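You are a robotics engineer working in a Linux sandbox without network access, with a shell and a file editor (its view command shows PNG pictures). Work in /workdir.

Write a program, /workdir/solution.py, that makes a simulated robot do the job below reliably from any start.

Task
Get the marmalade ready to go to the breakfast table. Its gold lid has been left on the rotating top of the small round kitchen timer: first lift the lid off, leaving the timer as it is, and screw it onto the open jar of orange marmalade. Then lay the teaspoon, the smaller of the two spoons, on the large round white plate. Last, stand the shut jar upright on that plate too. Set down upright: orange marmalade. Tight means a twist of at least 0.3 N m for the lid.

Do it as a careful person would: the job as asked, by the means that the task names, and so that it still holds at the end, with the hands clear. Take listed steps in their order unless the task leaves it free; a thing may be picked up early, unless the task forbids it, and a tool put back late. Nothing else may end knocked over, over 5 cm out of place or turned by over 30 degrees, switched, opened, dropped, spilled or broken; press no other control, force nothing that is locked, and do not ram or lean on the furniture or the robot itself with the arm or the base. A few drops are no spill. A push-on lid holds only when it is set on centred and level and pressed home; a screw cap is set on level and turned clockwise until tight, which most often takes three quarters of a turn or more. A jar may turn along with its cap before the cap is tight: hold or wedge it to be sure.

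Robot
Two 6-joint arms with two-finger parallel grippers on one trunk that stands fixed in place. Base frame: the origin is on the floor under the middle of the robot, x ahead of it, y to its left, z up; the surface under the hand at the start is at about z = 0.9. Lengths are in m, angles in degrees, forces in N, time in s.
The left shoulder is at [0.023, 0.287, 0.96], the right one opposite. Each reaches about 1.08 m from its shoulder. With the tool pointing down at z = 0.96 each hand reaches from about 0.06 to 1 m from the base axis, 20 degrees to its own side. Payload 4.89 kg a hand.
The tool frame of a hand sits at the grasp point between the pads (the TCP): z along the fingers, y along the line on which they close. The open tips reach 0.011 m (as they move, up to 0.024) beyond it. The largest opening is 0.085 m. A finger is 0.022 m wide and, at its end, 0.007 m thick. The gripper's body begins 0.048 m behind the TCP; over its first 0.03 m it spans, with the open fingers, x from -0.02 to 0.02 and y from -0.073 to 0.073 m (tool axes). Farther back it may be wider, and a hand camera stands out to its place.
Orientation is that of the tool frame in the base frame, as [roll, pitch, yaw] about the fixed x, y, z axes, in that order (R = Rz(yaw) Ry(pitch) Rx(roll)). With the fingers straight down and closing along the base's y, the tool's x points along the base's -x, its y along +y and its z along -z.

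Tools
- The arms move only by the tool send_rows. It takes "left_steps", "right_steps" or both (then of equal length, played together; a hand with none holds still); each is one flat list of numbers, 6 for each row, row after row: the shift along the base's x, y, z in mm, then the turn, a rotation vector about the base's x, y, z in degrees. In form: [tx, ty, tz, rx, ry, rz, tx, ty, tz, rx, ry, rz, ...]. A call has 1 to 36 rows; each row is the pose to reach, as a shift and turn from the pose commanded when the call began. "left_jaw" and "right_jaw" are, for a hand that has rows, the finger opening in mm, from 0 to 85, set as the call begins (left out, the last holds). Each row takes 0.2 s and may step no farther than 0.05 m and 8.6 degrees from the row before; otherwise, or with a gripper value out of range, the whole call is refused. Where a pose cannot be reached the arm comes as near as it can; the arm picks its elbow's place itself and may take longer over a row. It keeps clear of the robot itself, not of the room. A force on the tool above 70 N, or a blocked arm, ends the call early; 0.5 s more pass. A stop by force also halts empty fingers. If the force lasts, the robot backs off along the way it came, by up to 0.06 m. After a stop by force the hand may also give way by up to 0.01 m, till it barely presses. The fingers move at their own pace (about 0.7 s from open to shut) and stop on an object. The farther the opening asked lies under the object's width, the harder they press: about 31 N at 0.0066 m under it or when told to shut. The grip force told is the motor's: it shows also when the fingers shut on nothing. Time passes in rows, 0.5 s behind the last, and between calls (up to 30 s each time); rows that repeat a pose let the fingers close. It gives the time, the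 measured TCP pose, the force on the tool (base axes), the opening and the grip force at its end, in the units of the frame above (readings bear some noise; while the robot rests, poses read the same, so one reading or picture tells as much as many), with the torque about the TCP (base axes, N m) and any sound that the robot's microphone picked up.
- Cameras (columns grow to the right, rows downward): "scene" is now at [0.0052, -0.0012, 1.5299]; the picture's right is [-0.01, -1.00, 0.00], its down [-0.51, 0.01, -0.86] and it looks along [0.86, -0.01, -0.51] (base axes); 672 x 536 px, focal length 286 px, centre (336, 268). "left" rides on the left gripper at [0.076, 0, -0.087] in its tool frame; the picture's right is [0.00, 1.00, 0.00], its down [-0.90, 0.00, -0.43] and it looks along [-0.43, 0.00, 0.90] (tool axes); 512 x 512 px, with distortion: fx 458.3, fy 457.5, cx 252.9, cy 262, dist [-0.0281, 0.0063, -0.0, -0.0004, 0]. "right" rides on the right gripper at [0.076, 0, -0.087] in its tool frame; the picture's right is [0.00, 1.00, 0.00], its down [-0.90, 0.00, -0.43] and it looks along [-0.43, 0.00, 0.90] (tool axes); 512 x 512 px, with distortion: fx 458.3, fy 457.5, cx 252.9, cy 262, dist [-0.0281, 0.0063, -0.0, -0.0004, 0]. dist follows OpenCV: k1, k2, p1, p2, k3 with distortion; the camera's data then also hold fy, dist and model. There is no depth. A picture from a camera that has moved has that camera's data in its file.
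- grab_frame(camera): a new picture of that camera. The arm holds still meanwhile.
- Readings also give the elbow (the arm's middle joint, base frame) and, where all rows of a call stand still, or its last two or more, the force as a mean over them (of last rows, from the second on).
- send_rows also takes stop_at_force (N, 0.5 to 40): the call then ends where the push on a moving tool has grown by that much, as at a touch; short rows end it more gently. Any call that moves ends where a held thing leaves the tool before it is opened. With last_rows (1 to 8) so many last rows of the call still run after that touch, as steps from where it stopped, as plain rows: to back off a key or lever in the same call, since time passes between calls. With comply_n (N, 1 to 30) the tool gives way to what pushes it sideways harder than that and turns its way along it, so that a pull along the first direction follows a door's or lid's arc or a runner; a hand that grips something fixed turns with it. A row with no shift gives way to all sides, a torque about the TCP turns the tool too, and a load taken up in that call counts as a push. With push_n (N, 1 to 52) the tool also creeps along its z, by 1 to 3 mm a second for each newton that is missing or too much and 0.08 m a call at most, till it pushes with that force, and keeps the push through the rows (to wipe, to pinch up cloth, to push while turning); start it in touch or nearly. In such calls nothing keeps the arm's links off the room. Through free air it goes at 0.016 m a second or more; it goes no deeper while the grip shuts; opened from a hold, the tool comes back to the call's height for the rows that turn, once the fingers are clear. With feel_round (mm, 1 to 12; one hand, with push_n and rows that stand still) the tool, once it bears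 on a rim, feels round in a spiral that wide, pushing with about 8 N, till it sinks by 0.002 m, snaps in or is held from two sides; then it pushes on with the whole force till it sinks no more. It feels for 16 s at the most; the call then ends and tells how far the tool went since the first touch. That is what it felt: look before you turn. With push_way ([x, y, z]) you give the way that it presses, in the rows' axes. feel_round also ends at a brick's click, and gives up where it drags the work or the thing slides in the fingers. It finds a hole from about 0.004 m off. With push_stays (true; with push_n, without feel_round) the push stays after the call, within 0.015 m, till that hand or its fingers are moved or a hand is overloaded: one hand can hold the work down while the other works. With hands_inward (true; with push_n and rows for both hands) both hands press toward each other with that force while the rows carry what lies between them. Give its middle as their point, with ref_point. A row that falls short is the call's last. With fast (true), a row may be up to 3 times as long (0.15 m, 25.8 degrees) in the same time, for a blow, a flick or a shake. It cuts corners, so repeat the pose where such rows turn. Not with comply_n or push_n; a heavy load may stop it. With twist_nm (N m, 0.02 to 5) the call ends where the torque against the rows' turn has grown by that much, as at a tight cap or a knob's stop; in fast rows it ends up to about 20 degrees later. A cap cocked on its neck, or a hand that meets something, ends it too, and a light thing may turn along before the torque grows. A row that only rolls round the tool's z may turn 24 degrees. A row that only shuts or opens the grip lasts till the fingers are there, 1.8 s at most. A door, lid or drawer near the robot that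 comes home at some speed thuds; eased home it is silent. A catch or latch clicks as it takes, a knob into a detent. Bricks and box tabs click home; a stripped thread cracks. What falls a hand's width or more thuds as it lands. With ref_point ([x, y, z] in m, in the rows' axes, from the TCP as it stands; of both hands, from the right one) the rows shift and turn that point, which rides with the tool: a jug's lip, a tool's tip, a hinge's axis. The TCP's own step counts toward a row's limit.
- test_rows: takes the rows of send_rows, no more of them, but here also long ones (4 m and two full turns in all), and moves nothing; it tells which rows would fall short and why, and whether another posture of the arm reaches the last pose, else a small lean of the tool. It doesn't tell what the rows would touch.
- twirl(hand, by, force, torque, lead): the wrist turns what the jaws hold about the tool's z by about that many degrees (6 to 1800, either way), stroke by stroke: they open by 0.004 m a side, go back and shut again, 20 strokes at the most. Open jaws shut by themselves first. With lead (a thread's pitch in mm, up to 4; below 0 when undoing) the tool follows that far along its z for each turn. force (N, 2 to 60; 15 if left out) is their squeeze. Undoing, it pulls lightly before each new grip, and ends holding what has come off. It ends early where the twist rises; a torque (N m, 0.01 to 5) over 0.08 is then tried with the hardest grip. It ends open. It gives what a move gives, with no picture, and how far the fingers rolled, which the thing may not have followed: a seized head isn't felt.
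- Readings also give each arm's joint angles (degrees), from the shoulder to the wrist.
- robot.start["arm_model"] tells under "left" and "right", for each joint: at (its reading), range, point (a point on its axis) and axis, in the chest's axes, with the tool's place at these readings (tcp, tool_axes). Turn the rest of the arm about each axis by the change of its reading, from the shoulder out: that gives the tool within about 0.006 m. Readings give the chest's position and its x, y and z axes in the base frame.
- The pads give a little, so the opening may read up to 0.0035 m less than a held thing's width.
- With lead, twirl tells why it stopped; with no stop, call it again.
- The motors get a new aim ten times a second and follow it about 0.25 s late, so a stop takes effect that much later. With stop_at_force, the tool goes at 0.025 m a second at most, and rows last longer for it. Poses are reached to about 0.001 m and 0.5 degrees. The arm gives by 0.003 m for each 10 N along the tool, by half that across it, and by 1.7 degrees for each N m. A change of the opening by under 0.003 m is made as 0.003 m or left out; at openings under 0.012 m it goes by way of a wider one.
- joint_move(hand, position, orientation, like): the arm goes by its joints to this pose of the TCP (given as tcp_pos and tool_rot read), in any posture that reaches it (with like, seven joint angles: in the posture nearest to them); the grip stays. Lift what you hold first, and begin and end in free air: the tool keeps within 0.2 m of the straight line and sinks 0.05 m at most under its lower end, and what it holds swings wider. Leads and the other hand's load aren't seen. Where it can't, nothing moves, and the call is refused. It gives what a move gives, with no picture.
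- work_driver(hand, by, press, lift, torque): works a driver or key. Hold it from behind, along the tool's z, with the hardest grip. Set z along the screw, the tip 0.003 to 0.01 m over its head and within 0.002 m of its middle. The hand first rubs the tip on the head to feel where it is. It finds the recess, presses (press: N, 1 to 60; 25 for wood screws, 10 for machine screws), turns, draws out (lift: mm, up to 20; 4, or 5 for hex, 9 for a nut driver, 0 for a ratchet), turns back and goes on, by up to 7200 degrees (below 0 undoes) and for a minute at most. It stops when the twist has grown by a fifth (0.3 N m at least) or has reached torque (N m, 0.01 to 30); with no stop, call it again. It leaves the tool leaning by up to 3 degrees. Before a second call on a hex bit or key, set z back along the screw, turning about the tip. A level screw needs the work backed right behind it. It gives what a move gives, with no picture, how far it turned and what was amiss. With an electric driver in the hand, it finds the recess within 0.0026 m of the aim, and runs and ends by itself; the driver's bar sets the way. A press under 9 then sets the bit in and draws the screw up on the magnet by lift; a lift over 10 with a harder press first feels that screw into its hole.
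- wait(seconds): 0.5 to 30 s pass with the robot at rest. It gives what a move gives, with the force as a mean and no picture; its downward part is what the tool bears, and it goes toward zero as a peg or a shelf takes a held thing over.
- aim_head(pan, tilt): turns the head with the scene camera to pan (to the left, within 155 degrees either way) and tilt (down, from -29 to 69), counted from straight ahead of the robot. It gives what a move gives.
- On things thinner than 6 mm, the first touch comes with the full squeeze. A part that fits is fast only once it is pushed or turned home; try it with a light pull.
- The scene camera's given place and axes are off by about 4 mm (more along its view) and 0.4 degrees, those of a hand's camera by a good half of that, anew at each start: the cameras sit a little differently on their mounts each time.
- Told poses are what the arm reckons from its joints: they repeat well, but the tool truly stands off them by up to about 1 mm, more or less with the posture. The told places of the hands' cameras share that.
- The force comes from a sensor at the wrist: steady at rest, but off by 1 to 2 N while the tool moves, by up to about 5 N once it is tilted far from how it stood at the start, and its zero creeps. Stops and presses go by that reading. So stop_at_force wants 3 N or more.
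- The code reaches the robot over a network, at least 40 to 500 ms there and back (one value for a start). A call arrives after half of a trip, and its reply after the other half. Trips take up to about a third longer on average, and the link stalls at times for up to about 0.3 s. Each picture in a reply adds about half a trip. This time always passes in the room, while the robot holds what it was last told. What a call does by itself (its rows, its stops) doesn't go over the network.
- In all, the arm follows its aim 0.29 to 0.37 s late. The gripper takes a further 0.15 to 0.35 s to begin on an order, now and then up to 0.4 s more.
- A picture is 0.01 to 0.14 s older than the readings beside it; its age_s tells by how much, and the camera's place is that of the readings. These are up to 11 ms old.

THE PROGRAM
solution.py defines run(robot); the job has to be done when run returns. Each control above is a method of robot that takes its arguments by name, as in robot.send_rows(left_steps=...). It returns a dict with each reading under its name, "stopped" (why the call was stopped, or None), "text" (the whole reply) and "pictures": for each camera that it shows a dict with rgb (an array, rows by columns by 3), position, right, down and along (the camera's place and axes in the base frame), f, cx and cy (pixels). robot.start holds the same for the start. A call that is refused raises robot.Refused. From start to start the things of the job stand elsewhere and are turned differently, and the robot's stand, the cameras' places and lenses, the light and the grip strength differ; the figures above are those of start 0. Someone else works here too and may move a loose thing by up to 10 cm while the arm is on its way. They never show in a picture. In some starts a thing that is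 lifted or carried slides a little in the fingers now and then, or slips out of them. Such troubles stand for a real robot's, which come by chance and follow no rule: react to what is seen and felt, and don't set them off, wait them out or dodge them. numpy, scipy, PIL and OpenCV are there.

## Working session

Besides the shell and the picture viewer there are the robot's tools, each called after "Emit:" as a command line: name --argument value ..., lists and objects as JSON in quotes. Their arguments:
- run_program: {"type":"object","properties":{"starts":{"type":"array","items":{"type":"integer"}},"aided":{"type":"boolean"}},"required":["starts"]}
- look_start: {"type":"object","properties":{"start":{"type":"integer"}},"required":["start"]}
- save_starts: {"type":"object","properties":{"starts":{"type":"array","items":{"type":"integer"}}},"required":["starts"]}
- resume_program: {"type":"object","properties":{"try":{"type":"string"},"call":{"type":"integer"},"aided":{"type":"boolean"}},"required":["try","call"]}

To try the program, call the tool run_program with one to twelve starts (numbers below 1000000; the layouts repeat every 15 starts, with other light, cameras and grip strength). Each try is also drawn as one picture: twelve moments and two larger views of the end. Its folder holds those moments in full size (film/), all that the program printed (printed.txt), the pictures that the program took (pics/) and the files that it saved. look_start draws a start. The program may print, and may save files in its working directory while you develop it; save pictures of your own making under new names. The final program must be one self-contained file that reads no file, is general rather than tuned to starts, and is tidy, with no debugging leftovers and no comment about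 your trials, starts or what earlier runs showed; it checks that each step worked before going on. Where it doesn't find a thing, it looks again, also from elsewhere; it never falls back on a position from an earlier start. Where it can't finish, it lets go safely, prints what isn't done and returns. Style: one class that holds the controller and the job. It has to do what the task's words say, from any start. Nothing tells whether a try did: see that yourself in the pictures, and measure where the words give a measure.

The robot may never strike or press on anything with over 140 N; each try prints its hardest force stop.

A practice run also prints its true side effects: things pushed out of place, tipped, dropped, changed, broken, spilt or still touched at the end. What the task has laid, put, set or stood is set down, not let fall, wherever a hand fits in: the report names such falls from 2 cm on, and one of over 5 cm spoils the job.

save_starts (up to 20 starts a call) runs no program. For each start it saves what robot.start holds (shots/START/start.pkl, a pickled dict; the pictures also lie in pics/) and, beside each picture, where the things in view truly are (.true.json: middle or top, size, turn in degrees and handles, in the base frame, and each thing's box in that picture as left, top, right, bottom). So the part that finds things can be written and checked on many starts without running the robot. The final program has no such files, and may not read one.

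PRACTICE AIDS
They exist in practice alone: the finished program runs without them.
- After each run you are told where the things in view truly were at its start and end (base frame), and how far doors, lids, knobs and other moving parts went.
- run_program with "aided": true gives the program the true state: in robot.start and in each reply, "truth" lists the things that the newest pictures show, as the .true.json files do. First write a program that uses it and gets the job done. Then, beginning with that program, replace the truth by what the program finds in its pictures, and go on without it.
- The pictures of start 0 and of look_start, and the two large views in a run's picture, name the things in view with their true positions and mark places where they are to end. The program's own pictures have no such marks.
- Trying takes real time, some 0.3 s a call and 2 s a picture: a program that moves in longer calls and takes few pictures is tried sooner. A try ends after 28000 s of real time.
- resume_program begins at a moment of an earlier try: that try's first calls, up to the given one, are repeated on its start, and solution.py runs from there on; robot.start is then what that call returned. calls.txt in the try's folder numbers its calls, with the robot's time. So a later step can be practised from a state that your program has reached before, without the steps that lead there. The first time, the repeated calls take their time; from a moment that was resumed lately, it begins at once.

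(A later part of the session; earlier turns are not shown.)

View /tmp/a.png

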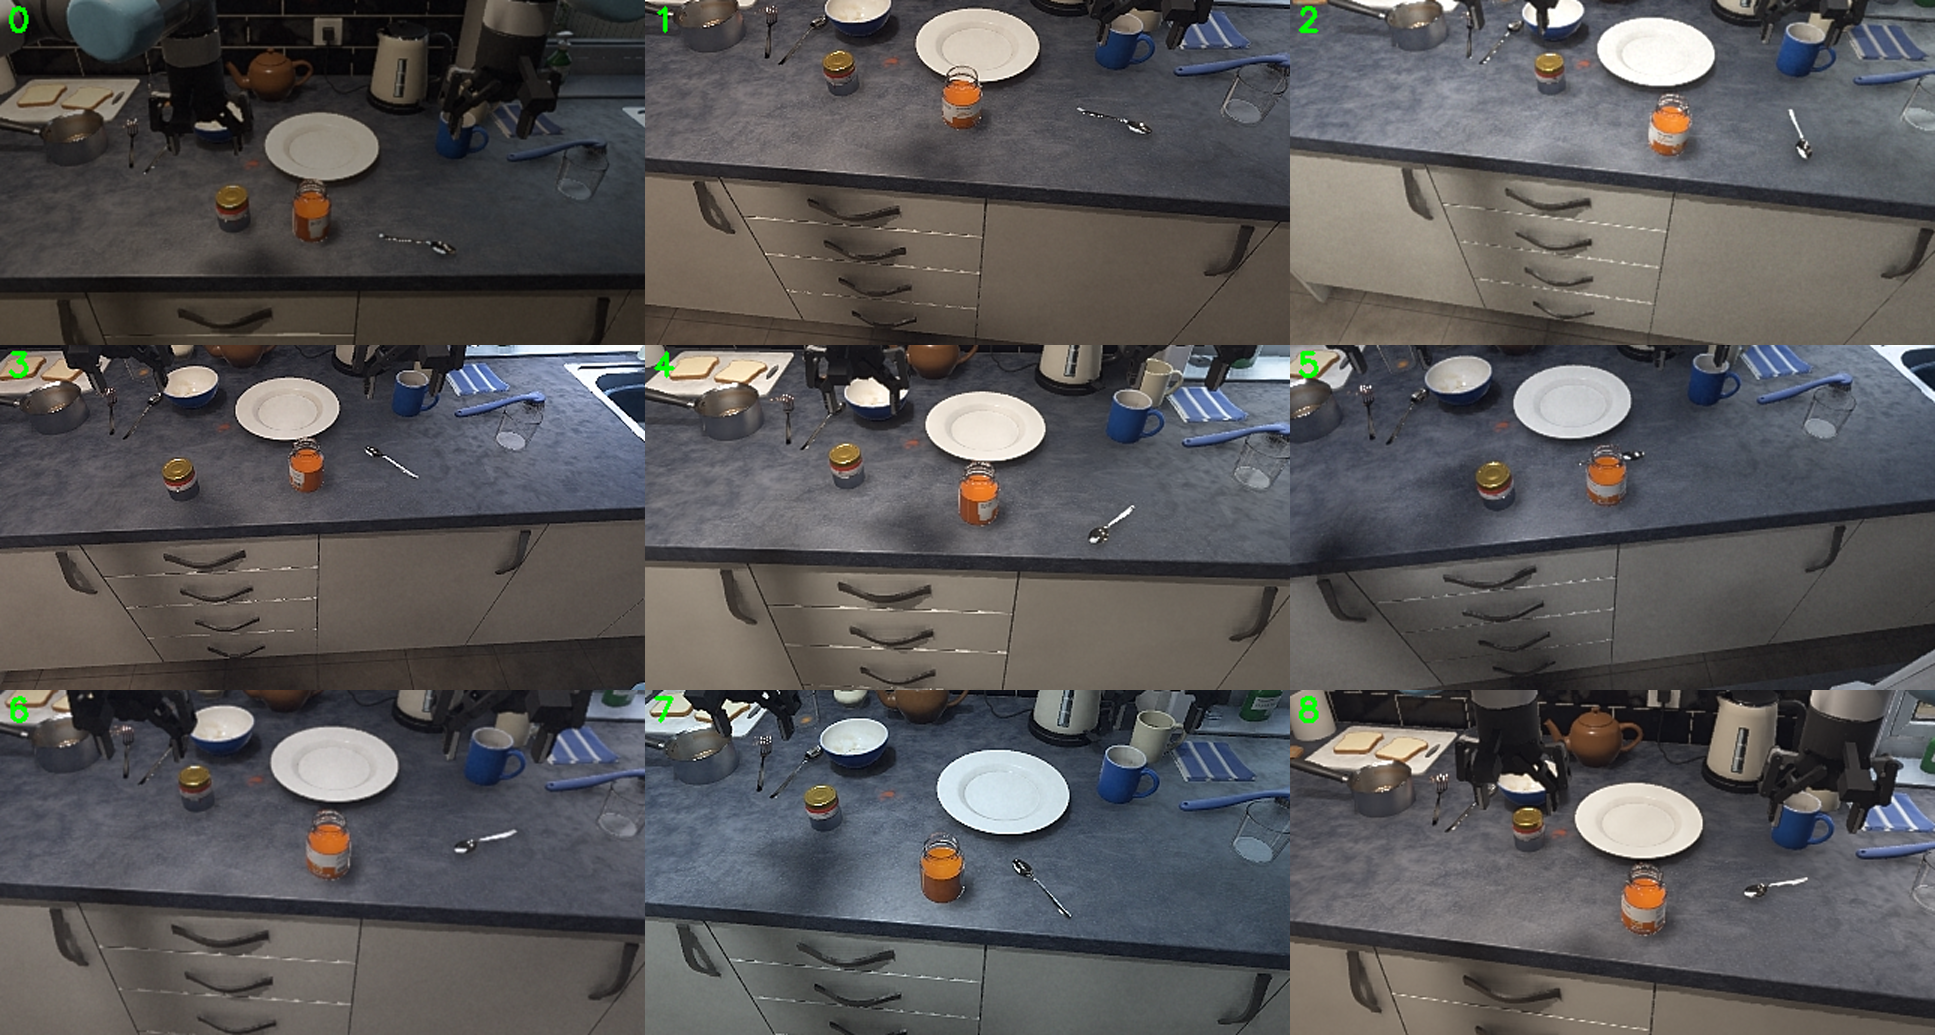

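View /tmp/b.png

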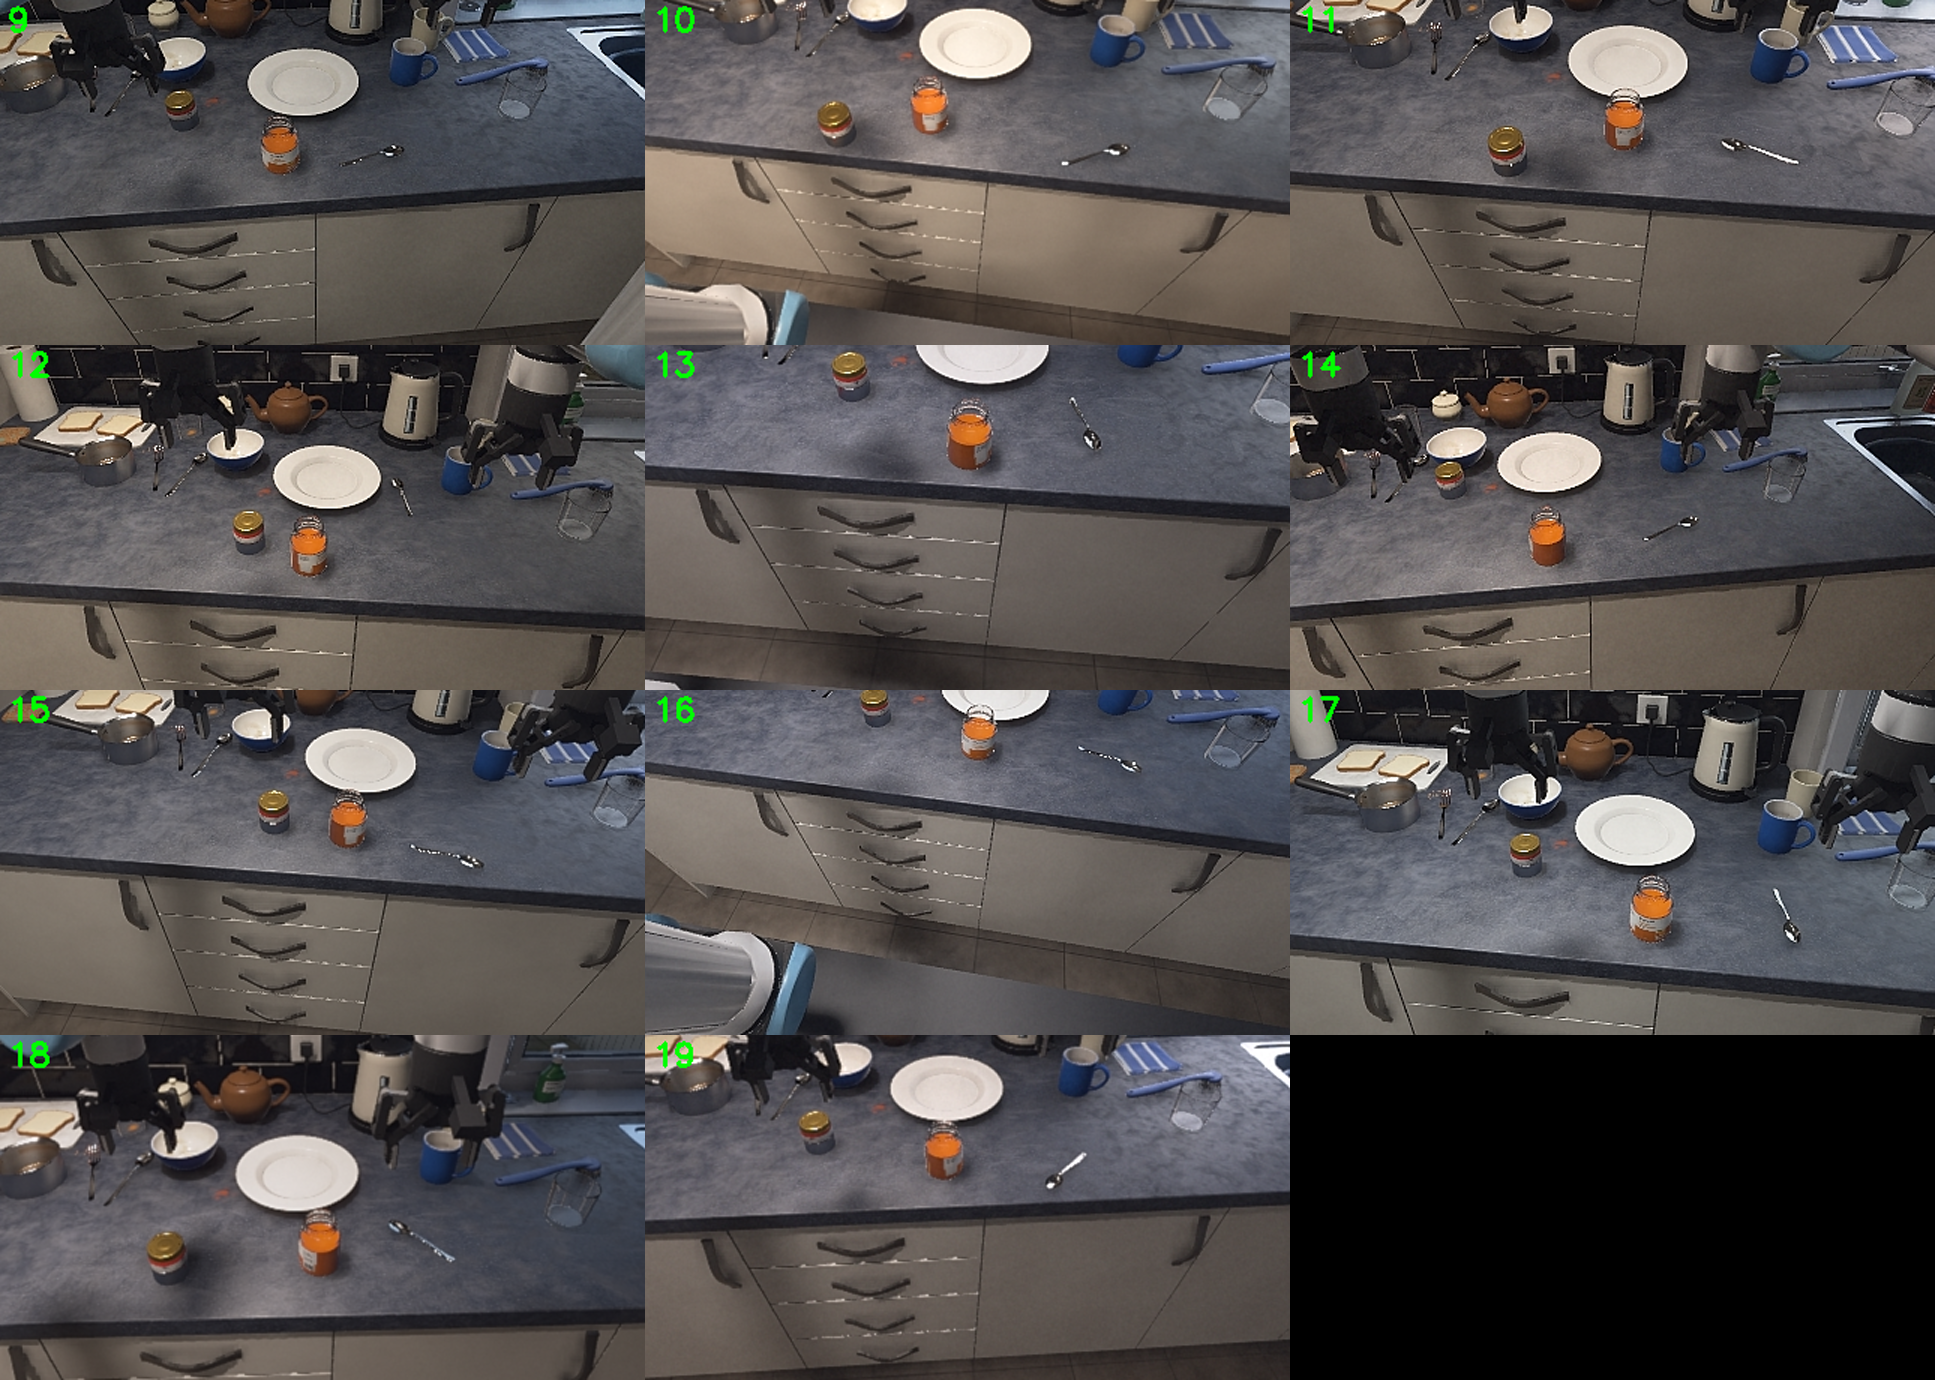

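```bash
cd /workdir; cat > ov2.py <<'E'
import cv2,numpy as np
for c in ['left','right']:
    ims=[]
    for i in range(12):
        im=cv2.imread(f'shots/{i}/pics/000_{c}.png')
        cv2.putText(im,str(i),(5,20),0,0.7,(0,255,0),2)
        ims.append(im)
    cv2.imwrite(f'/tmp/{c}.png',np.vstack([np.hstack(ims[r*4:r*4+4]) for r in range(3)]))
E
python3 ov2.py
```

```text
(no output)
```

View /tmp/left.png

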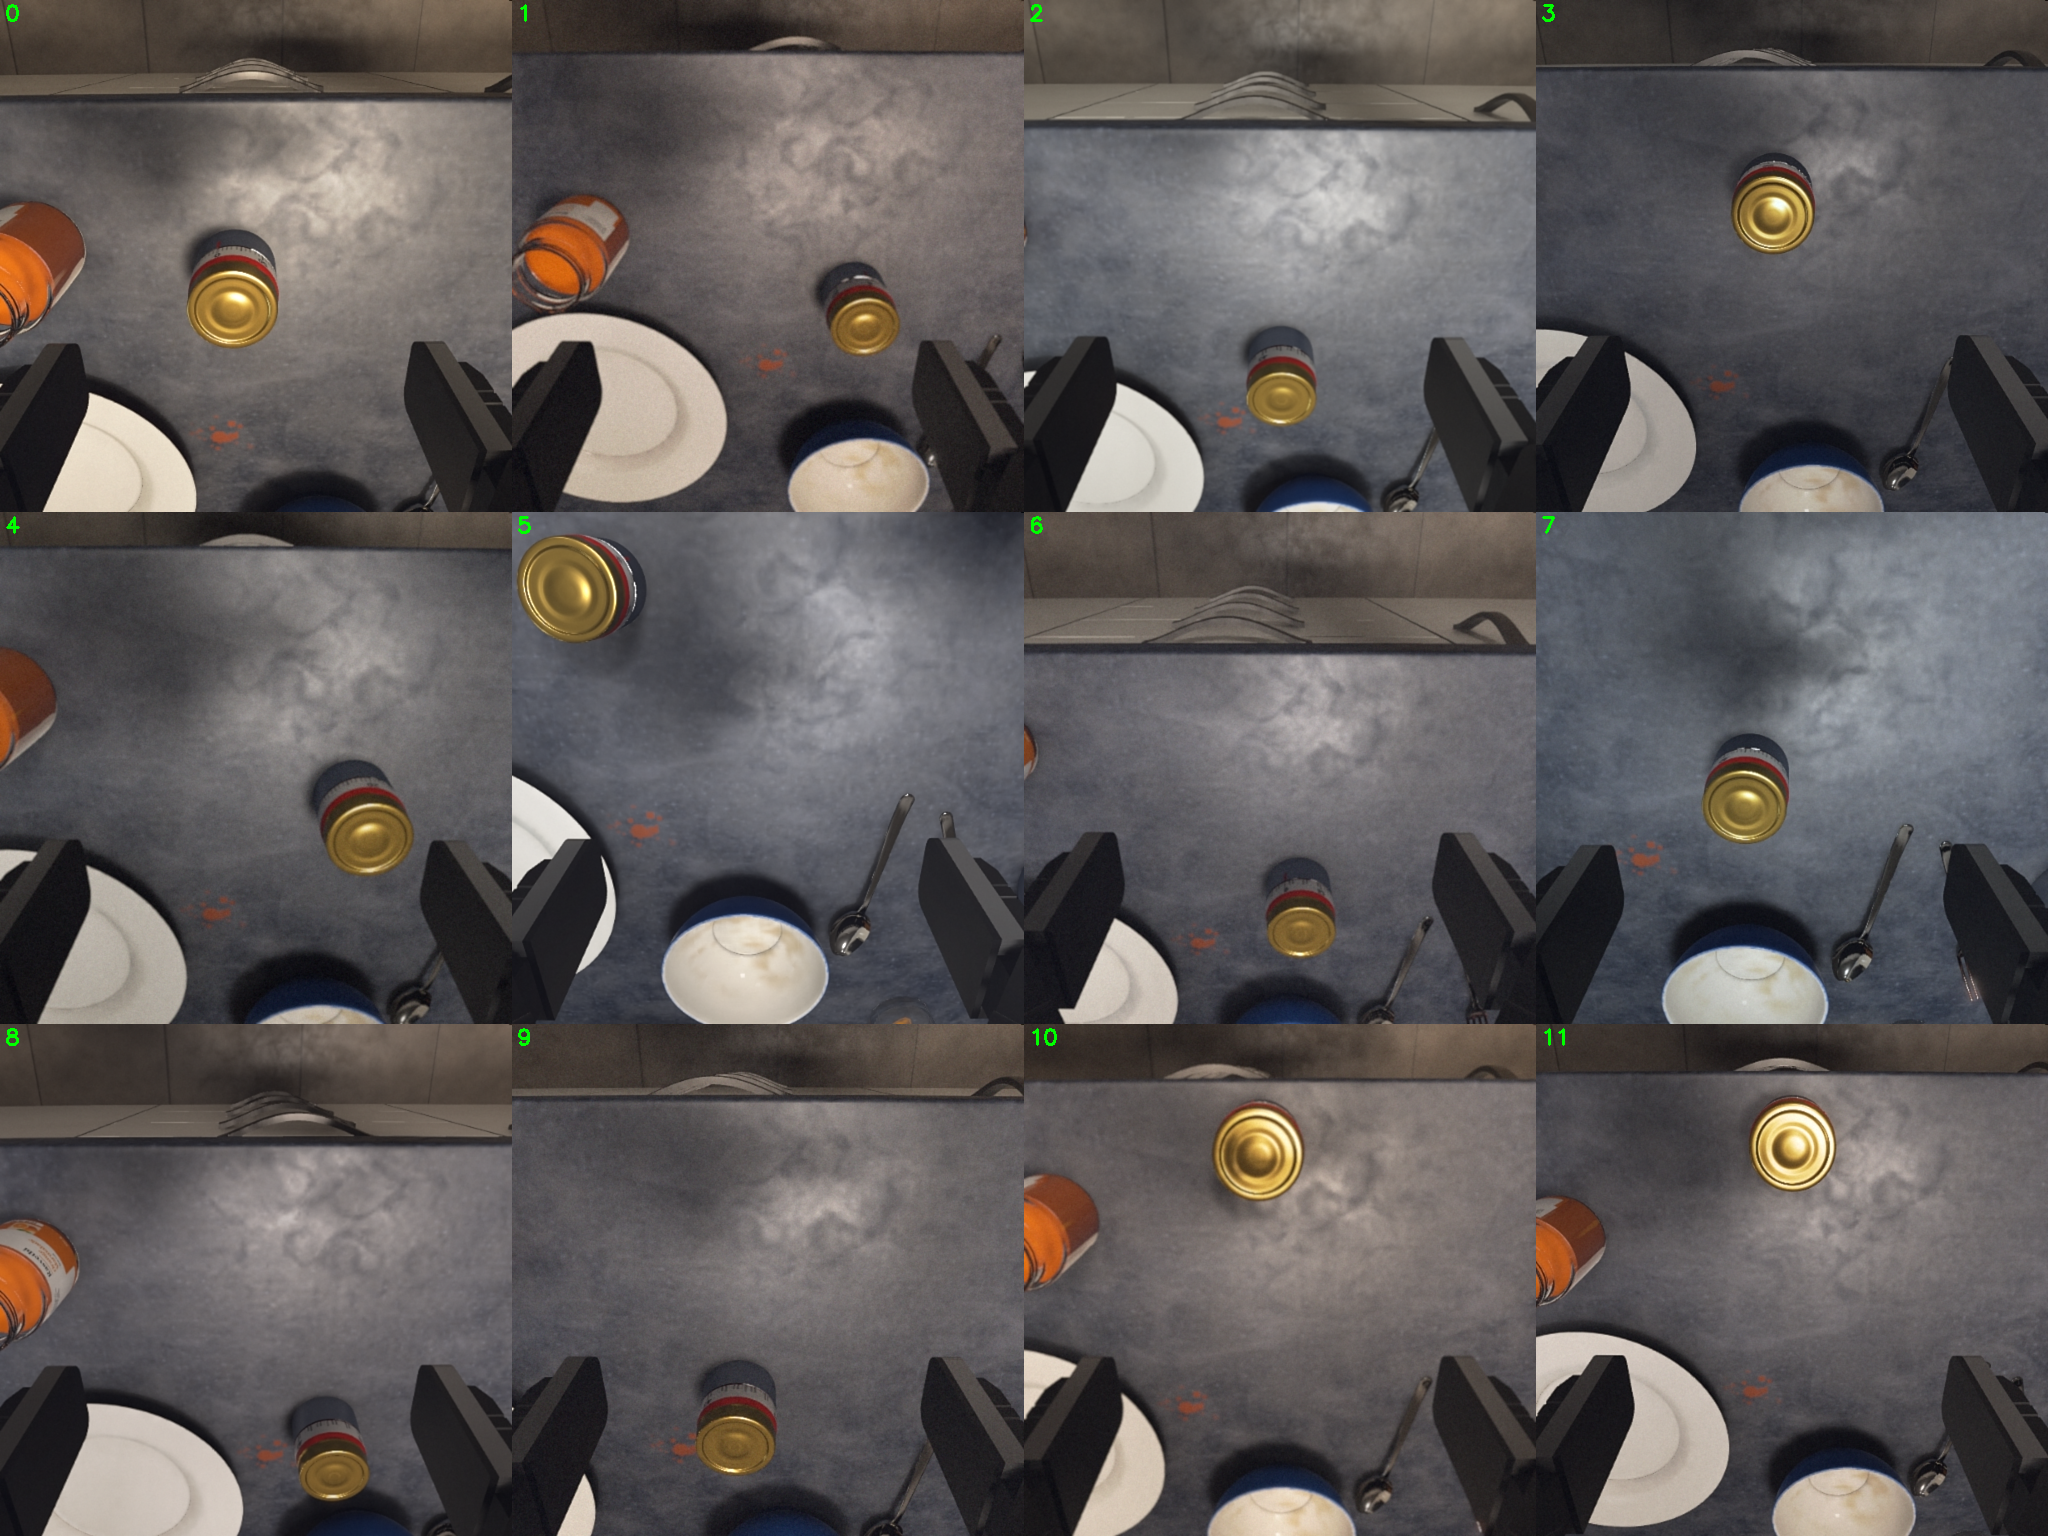

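View /tmp/right.png

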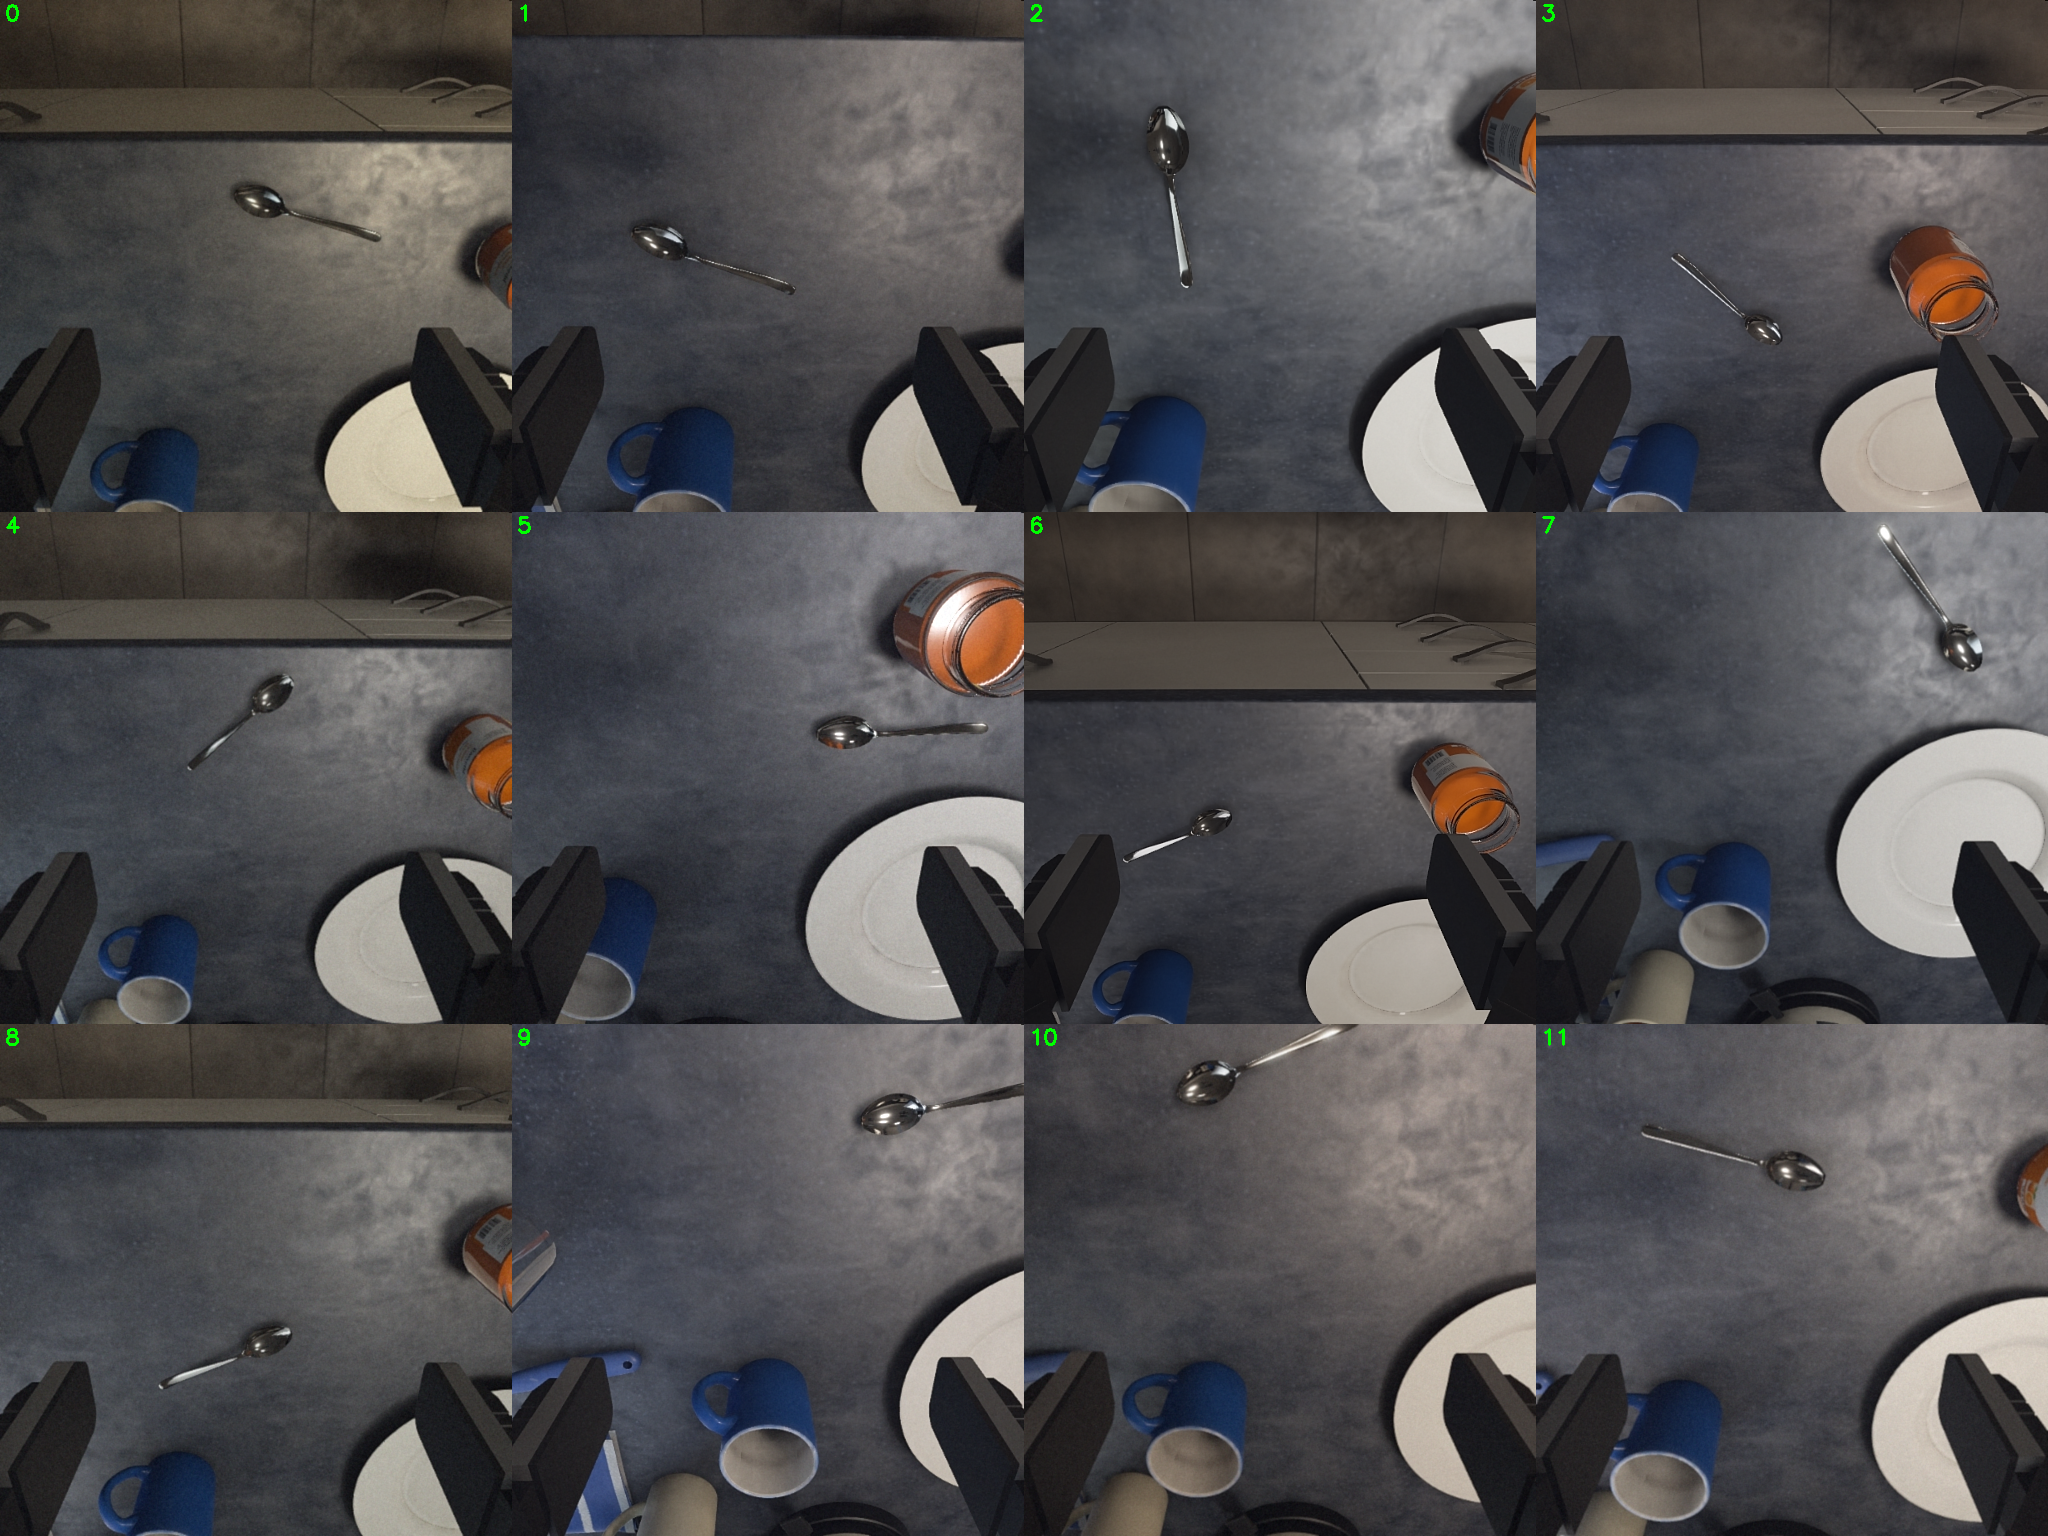

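```bash
cd /workdir; mkdir -p dev; cat > dev/base.py <<'E'
import numpy as np, cv2, pickle
from scipy.spatial.transform import Rotation as Rot

def down(yaw):
    """tool down; yaw 0: camera on the robot's side"""
    return Rot.from_euler('z', yaw, degrees=True).as_matrix() @ np.diag([-1., 1, -1])

def side(heading, tilt):
    """fingers point along heading (deg), dipped by tilt, camera on top"""
    h, t = np.radians([heading, tilt])
    z = np.array([np.cos(h)*np.cos(t), np.sin(h)*np.cos(t), -np.sin(t)])
    y = np.array([np.sin(h), -np.cos(h), 0])
    return np.column_stack([np.cross(y, z), y, z])

class Base:
    def __init__(s, robot):
        s.robot = robot; s.now = dict(robot.start); s.truth = {}; s.log = []; s.note(robot.start)
    def note(s, r):
        s.now.update(r)
        t = r.get('truth')
        if t:
            for x in (t['things'] if isinstance(t, dict) else t): s.truth[x['name']] = x
        return r
    def pose(s, h):
        return np.array(s.now[h+'_tcp_pos']), Rot.from_euler('xyz', s.now[h+'_tool_rot'], degrees=True).as_matrix()
    def rows(s, h, p, R=None, step=0.035, turn=7.5, spin=None):
        p0, R0 = s.pose(h)
        rv = np.zeros(3) if R is None else Rot.from_matrix(R @ R0.T).as_rotvec(degrees=True)
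        if spin is not None: rv = np.array([0, 0, spin], float)
        d = np.asarray(p) - p0
        n = int(max(1, np.ceil(np.linalg.norm(d)/step), np.ceil(np.linalg.norm(rv)/turn)))
        return np.array([np.r_[d*1000, rv]*(i+1)/n for i in range(n)])
    def move(s, h, p, R=None, jaw=None, step=0.035, turn=7.5, spin=None, **kw):
        rows = s.rows(h, p, R, step, turn, spin)
        off = np.zeros(6)
        while len(rows):
            a = {h+'_steps': [float(v) for v in (rows[:36]-off).ravel()]}
            if jaw is not None: a[h+'_jaw'] = jaw
            r = s.note(s.robot.send_rows(**a, **kw))
            off = rows[:36][-1]; rows = rows[36:]
            if r['stopped']: print('STOP', r['stopped']); break
        return r
    def jaw(s, h, w, n=1):
        return s.note(s.robot.send_rows(**{h+'_steps': [0.]*6*n, h+'_jaw': w}))
    def snap(s, cam, tag):
        r = s.note(s.robot.grab_frame(camera=cam))
        s.log.append(dict(tag=tag, cam=cam, pic=r['pictures'][cam], now={k: v for k, v in s.now.items() if k not in ('pictures', 'truth', 'arm_model')}, truth=dict(s.truth)))
        return r['pictures'][cam]
    def save(s):
        pickle.dump(s.log, open('log.pkl', 'wb'))
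    def brief(s, h, tag=''):
        n = s.now
        print(tag, h, 't', n['time'], n[h+'_tcp_pos'], n[h+'_tool_rot'], 'F', n[h+'_contact_force'], 'M', n[h+'_moment'], 'w', n[h+'_grip_width'], n[h+'_grasp_force'], 'q', n[h+'_joint angles'])
E
cat > dev/e1.py <<'E'
def run(robot):
    s = Base(robot)
    print(type(robot.start.get('truth')))
    r = s.note(robot.aim_head(pan=0, tilt=45)); print(r.keys(), r['pictures'].keys())
    s.snap('scene', 'scene')
    lid = np.array(s.truth['lid']['centre']); jar = np.array(s.truth['orange marmalade jar']['centre'])
    r = s.move('right', [0.45, -0.35, 1.15], down(0)); print(r['text']); print(r['pictures'].keys())
    for yaw in (0, 90, 0, -90):
        s.move('left', [lid[0], lid[1], 1.04], down(yaw)); s.brief('left'); s.snap('left', f'lid{yaw}')
    s.move('left', [lid[0], lid[1], 1.10], down(-90))
    for yaw in (-90, 0, 90):
        s.move('left', [jar[0], jar[1], 1.08], down(yaw)); s.brief('left'); s.snap('left', f'jar{yaw}')
    s.move('left', [lid[0], lid[1], 1.10], down(0))
    s.move('left', [lid[0], lid[1], 0.979], down(0), jaw=75); s.brief('left'); s.snap('left', 'at lid')
    r = s.jaw('left', 0); s.brief('left'); print(r['text']); s.snap('left', 'grip lid')
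    s.move('left', [lid[0], lid[1], 1.04]); s.brief('left'); s.snap('left', 'lifted')
    s.snap('scene', 'lifted')
    for hd in (30, 45, 60, 75, 90):
        for tilt in (0, 10, 20):
            R = side(hd, tilt)
            rows = s.rows('right', [jar[0], jar[1], 0.945], R, step=0.05, turn=8.5)
            t = robot.test_rows(right_steps=[float(v) for v in rows.ravel()])
            print(hd, tilt, len(rows), t['text'][:400])
    print(t.keys())
    s.save()
E
cat dev/base.py dev/e1.py > solution.py
```

```text
(no output)
```

Emit:
run_program --starts '[0]' --aided true

```text
start 0: the program ran to its end; ended at 33 s after 41 calls; force stops 0; side effects: jam/cap is still touched; picture: runs/002_start0/film.png
truly, at the start (base frame, m): orange marmalade jar middle [0.6, -0.013, 0.951], turned 6.0 degrees; teaspoon middle [0.561, -0.205, 0.907], turned -109.0 degrees; dinner plate middle [0.85, -0.04, 0.912], turned -90.0 degrees; kitchen timer middle [0.619, 0.137, 0.917], turned -70.0 degrees; lid middle [0.619, 0.137, 0.964], turned -70.0 degrees; dial middle [0.619, 0.137, 0.948], turned to 0.0 degrees (shut 0.0, open 355.0); cutlery drawer middle [0.709, 0.15, 0.754], slid to 0.0 (shut 0.0, open 0.4); cereal bowl middle [0.915, 0.215, 0.934], turned -90.0 degrees; mug middle [0.84, -0.37, 0.947], turned -125.0 degrees
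truly, at the end (base frame, m): orange marmalade jar middle [0.6, -0.013, 0.951], turned 6.0 degrees; teaspoon middle [0.561, -0.205, 0.907], turned -109.0 degrees; dinner plate middle [0.85, -0.04, 0.912], turned -90.0 degrees; kitchen timer middle [0.619, 0.138, 0.917], turned -71.0 degrees; lid middle [0.62, 0.138, 1.024], turned -71.0 degrees; dial middle [0.619, 0.138, 0.948], turned to 0.1 degrees (shut 0.0, open 355.0); cutlery drawer middle [0.709, 0.15, 0.754], slid to 0.0 (shut 0.0, open 0.4); cereal bowl middle [0.915, 0.215, 0.934], turned -90.0 degrees; spoon middle [0.855, 0.335, 0.909], turned -16.0 degrees; tumbler middle [0.7, -0.57, 0.946], turned -90.0 degrees; fork middle [0.875, 0.425, 0.911], turned 18.0 degrees; utensil drawer middle [0.708, 0.15, 0.6], slid to 0.0 (shut 0.0, open 0.4); mug middle [0.84, -0.37, 0.947], turned -125.0 degrees
truly, parts that move: dial turns from 0 (shut) to 355 (open) degrees: 0 at the start, 0 to 0.1 on the way, 0.1 at the end; cutlery drawer slides from 0 (shut) to 400 (open) mm: 0 at the start, 0 to 0 on the way, 0 at the end; utensil drawer slides from 0 (shut) to 400 (open) mm: 0 at the start, 0 to 0 on the way, 0 at the end
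 0.0, 90.4, 110.1, 90.0, 14.4]
time: 30.8
left_tcp_pos: [0.6187, 0.137, 0.9792]
left_tool_rot: [179.9, -0.4, 179.9]
left_contact_force: [0.0, 0.1, 0.0]
left_mean force: [-0.27, 0.1, 0.16]
left_moment: [-0.02, -0.01, 0.02]
left_grip_width: 0.0608
left_grasp_force: 30.9
left_joint angles: [14.5, 20.1, 0.0, 90.4, 110.1, 90.0, 14.4]
left_elbow: [0.1998, 0.3771, 1.3589]
right_tcp_pos: [0.4498, -0.3499, 1.15]
right_tool_rot: [-180.0, 0.0, -180.0]
right_contact_force: [0.2, 0.4, -0.3]
right_mean force: [0.22, 0.32, -0.33]
right_moment: [-0.06, 0.04, -0.01]
right_grip_width: 0.0852
right_grasp_force: 0.0
right_joint angles: [-9.6, -16.2, 0.0, 102.7, 86.5, 90.0, -9.6]
right_elbow: [-0.0558, -0.3927, 1.3678]
left joints allow a turn about the tool's z of: [190.0, -160.0]
chest position: [0.0, 0.0002, 0.96]
chest axes: [[1.0, 0.0, 0.0], [0.0, 1.0, 0.0], [0.0, 0.0, 1.0]]
head pan, tilt: [0.0, 44.9]
 left t 32.1 [0.6195, 0.137, 1.0392] [179.9, -0.4, 179.9] F [0.3, 0.0, -0.4] M [-0.01, 0.07, 0.01] w 0.0608 30.0 q [14.5, 17.9, 0.0, 84.2, 101.7, 90.0, 14.4]
30 0 19 right hand would fall short: row 19 (row 19: joint 6 at its end (1 is at the shoulder); short by 0.015 m and 6.0 degrees; another posture of the arm reaches the last pose)
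30 10 19 right hand would fall short: row 19 (row 19: joint 6 at its end (1 is at the shoulder); short by 0.008 m and 4.0 degrees; another posture of the arm reaches the last pose)
30 20 19 right hand would fall short: row 19 (row 19: joint 6 at its end (1 is at the shoulder); short by 0.005 m and 2.0 degrees; another posture of the arm reaches the last pose)
45 0 18 right hand would fall short: row 18 (row 18: joint 6 at its end (1 is at the shoulder); short by 0.008 m and 4.0 degrees; another posture of the arm reaches the last pose)
45 10 18 every row is in reach
45 20 17 every row is in reach
60 0 17 right hand would fall short: row 17 (row 17: joint 6 at its end (1 is at the shoulder); short by 0.008 m and 3.0 degrees; another posture of the arm reaches the last pose)
60 10 16 every row is in reach
60 20 16 every row is in reach
75 0 16 every row is in reach
75 10 15 every row is in reach
75 20 15 every row is in reach
90 0 15 right hand would fall short: row 15 (row 15: the arm can't take that pose from this posture; short by 0.015 m and 4.0 degrees; another posture of the arm reaches the last pose)
90 10 14 every row is in reach
90 20 13 every row is in reach
dict_keys(['stopped', 'text', 'every row is in reach', 'truth', 'pictures'])
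```

```bash
cd /workdir; ls runs/002_start0 runs/002_start0/pics runs/002_start0/film; head -c 3500 runs/002_start0/printed.txt; cat > dev/mont.py <<'E'
import sys,pickle,cv2,numpy as np
def mont(ims,cols,out,size=None):
    if size: ims=[cv2.resize(i,size,interpolation=cv2.INTER_AREA) for i in ims]
    H=max(i.shape[0] for i in ims);W=max(i.shape[1] for i in ims)
    ims=[cv2.copyMakeBorder(i,0,H-i.shape[0],0,W-i.shape[1],0) for i in ims]
    while len(ims)%cols: ims.append(ims[0]*0)
    cv2.imwrite(out,np.vstack([np.hstack(ims[r:r+cols]) for r in range(0,len(ims),cols)]))
if __name__=='__main__':
    L=pickle.load(open(sys.argv[1]+'/log.pkl','rb'))
    pat=sys.argv[2].split(',') if len(sys.argv)>2 else ['']
    ims=[]
    for i,e in enumerate(L):
        if any(p in e['cam']+':'+e['tag'] for p in pat):
            im=e['pic']['rgb'][:,:,::-1].copy(); cv2.putText(im,f"{i} {e['tag']}",(5,20),0,0.7,(0,255,0),2); ims.append(im)
    sz=int(sys.argv[4]) if len(sys.argv)>4 else 400
    mont(ims,int(sys.argv[3]) if len(sys.argv)>3 else 4,'/tmp/m.png',(sz,sz))
E
python3 dev/mont.py runs/002_start0 left 5 384
```

```text
runs/002_start0:
calls.txt
film
film.png
log.pkl
pics
printed.txt
solution.py

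runs/002_start0/film:
00_0s.png
01_1s.png
02_1s.png
03_8s.png
04_14s.png
05_20s.png
06_20s.png
07_27s.png
08_32s.png
09_32s.png
10_32s.png
11_33s.png

runs/002_start0/pics:
000_left.json
000_left.png
000_right.json
000_right.png
000_scene.json
000_scene.png
002_scene.json
002_scene.png
005_left.json
005_left.png
008_left.json
008_left.png
010_left.json
010_left.png
013_left.json
013_left.png
016_left.json
016_left.png
019_left.json
019_left.png
021_left.json
021_left.png
025_left.json
025_left.png
027_left.json
027_left.png
029_left.json
029_left.png
031_scene.json
031_scene.png
<class 'list'>
dict_keys(['stopped', 'text', 'time', 'left_tcp_pos', 'left_tool_rot', 'left_contact_force', 'left_moment', 'left_grip_width', 'left_grasp_force', 'left_joint angles', 'left_elbow', 'right_tcp_pos', 'right_tool_rot', 'right_contact_force', 'right_moment', 'right_grip_width', 'right_grasp_force', 'right_joint angles', 'right_elbow', 'chest position', 'chest axes', 'head pan, tilt', 'truth', 'pictures']) dict_keys([])
time: 2.8
left_tcp_pos: [0.5408, 0.1479, 1.139]
left_tool_rot: [-179.9, 0.1, 179.9]
left_contact_force: [0.0, 0.2, -0.1]
left_moment: [-0.02, 0.01, 0.0]
left_grip_width: 0.0852
left_grasp_force: 0.0
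left_joint angles: [15.4, 5.9, 0.0, 84.4, 90.3, 89.9, 15.4]
left_elbow: [0.1001, 0.4021, 1.3831]
right_tcp_pos: [0.4495, -0.3499, 1.1503]
right_tool_rot: [179.8, 0.1, -180.0]
right_contact_force: [0.0, 0.1, -0.1]
right_moment: [-0.02, 0.02, -0.01]
right_grip_width: 0.0852
right_grasp_force: 0.1
right_joint angles: [-9.7, -16.3, 0.0, 102.7, 86.5, 89.8, -9.7]
right_elbow: [-0.0558, -0.3927, 1.3678]
right joints allow a turn about the tool's z of: [180.0, -160.0]
chest position: [0.0, 0.0002, 0.96]
chest axes: [[1.0, -0.0001, 0.0], [0.0001, 1.0, 0.0], [0.0, 0.0, 1.0]]
head pan, tilt: [0.0, 44.9]
dict_keys([])
 left t 4.3 [0.619, 0.1372, 1.0402] [-179.9, 0.0, 179.9] F [-0.5, 0.1, 0.2] M [-0.06, -0.03, 0.0] w 0.0852 0.0 q [14.5, 17.6, 0.0, 84.6, 102.2, 89.9, 14.4]
 left t 7.7 [0.6189, 0.1371, 1.0403] [-180.0, 0.0, -89.8] F [-0.5, 0.5, -0.1] M [-0.12, -0.04, -0.02] w 0.0852 0.0 q [14.5, 17.6, 0.0, 84.6, 102.2, 90.0, 104.7]
 left t 11.1 [0.6187, 0.1369, 1.0398] [-179.9, 0.1, 179.8] F [-0.3, 0.1, -0.1] M [-0.04, -0.02, -0.01] w 0.0852 0.0 q [14.5, 17.5, 0.0, 84.8, 102.5, 89.9, 14.3]
 left t 14.3 [0.619, 0.1369, 1.0398] [179.8, 0.1, 90.2] F [-0.1, 0.4, -0.2] M [-0.08, -0.02, -0.03] w 0.0852 0.0 q [14.5, 17.5, 0.0, 84.8, 102.6, 90.0, -75.3]
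 left t 17.2 [0.6003, -0.0132, 1.0799] [-179.9, -0.1, 90.1] F [-0.1, 0.6, 0.2] M [-0.11, 0.02, -0.02] w 0.0852 0.1 q [27.6, 26.3, 0.0, 66.4, 92.6, 90.0, -62.4]
 left t 20.4 [0.6004, -0.0123, 1.0803] [179.6, 0.1, 179.8] F [-0.2, 0.4, 0.0] M [-0.08, -0.03, -0.02] w 0.0852 0.0 q [27.6, 26.3, 0.0, 66.4, 92.6, 90.4, 27.5]
 left t 23.8 [0.5999, -0.0137, 1.0796] [-180.0, 0.3, -89.9] F [0.0, 0.4, 0.0] M [-0.07, 0.01, -0.01] w 0.0852 0.1 q [27.7, 26.4, 0.0, 66.4, 92.6, 90.3, 117.8]
 left t 28.6 [0.6185, 0.1367, 0.9787] [179.9, -0.4, 179.9] F [-0.5, 0.2, 0.0] M [-0.07, -0.06, 0.02] w 0.0752 0.1 q [14.5, 20.2, 0.0, 90.4, 110.1, 90.0, 14.4]
 left t 30.8 [0.6187, 0.137, 0.9792] [179.9, -0.4, 179.9] F [0.0, 0.1, 0.0] M [-0.02, -0.01, 0.02] w 0.0608 30.9 q [14.5, 20.1, 0.0, 90.4, 110.1, 90.0, 14.4]
time: 30.8
left_tcp_pos: [0.6187, 0.137, 0.9792]
left_tool_rot: [179.9, -0.4, 179.9]
left_contact_force: [0.0, 0.1, 0.0]
left_mean force: [-0.27, 0.1, 0.16]
left_moment: [-0.02, -0.01, 0.02]
left_grip_width: 0.0608
left_grasp_force: 30.9
left_joint angles: [14.5, 20.1, 0.0, 90.4, 110.1, 90.0, 14.4]
left_elbow: [0.1998, 0.3771, 1.3589]
right_tcp_pos: [0.4498, -0.3499, 1.15]
right_tool_rot: [-180.0, 0.0, -180.0]
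right_contact_force: [0.2, 0.4, -0.3]
right_mean force: [0.22, 0.32, -0.33]
right_moment: [-0.06, 0.04, -0.01]
right_grip_width: 0.0852
right_grasp_force: 0.0
right_joint angles: [-9.6, -16.2, 0.0, 102.7, 86.5, 90.0, -9.6]
right_elbow: [-0.0558, -0.3927, 1.3678]
left joints allow a turn about the tool's z of: [190.0, -160.0]
chest position: [0.0, 0.0002, 0.96]
chest axes: [[1.0, 0.0, 0.0], [0.0, 1.0, 0.
```

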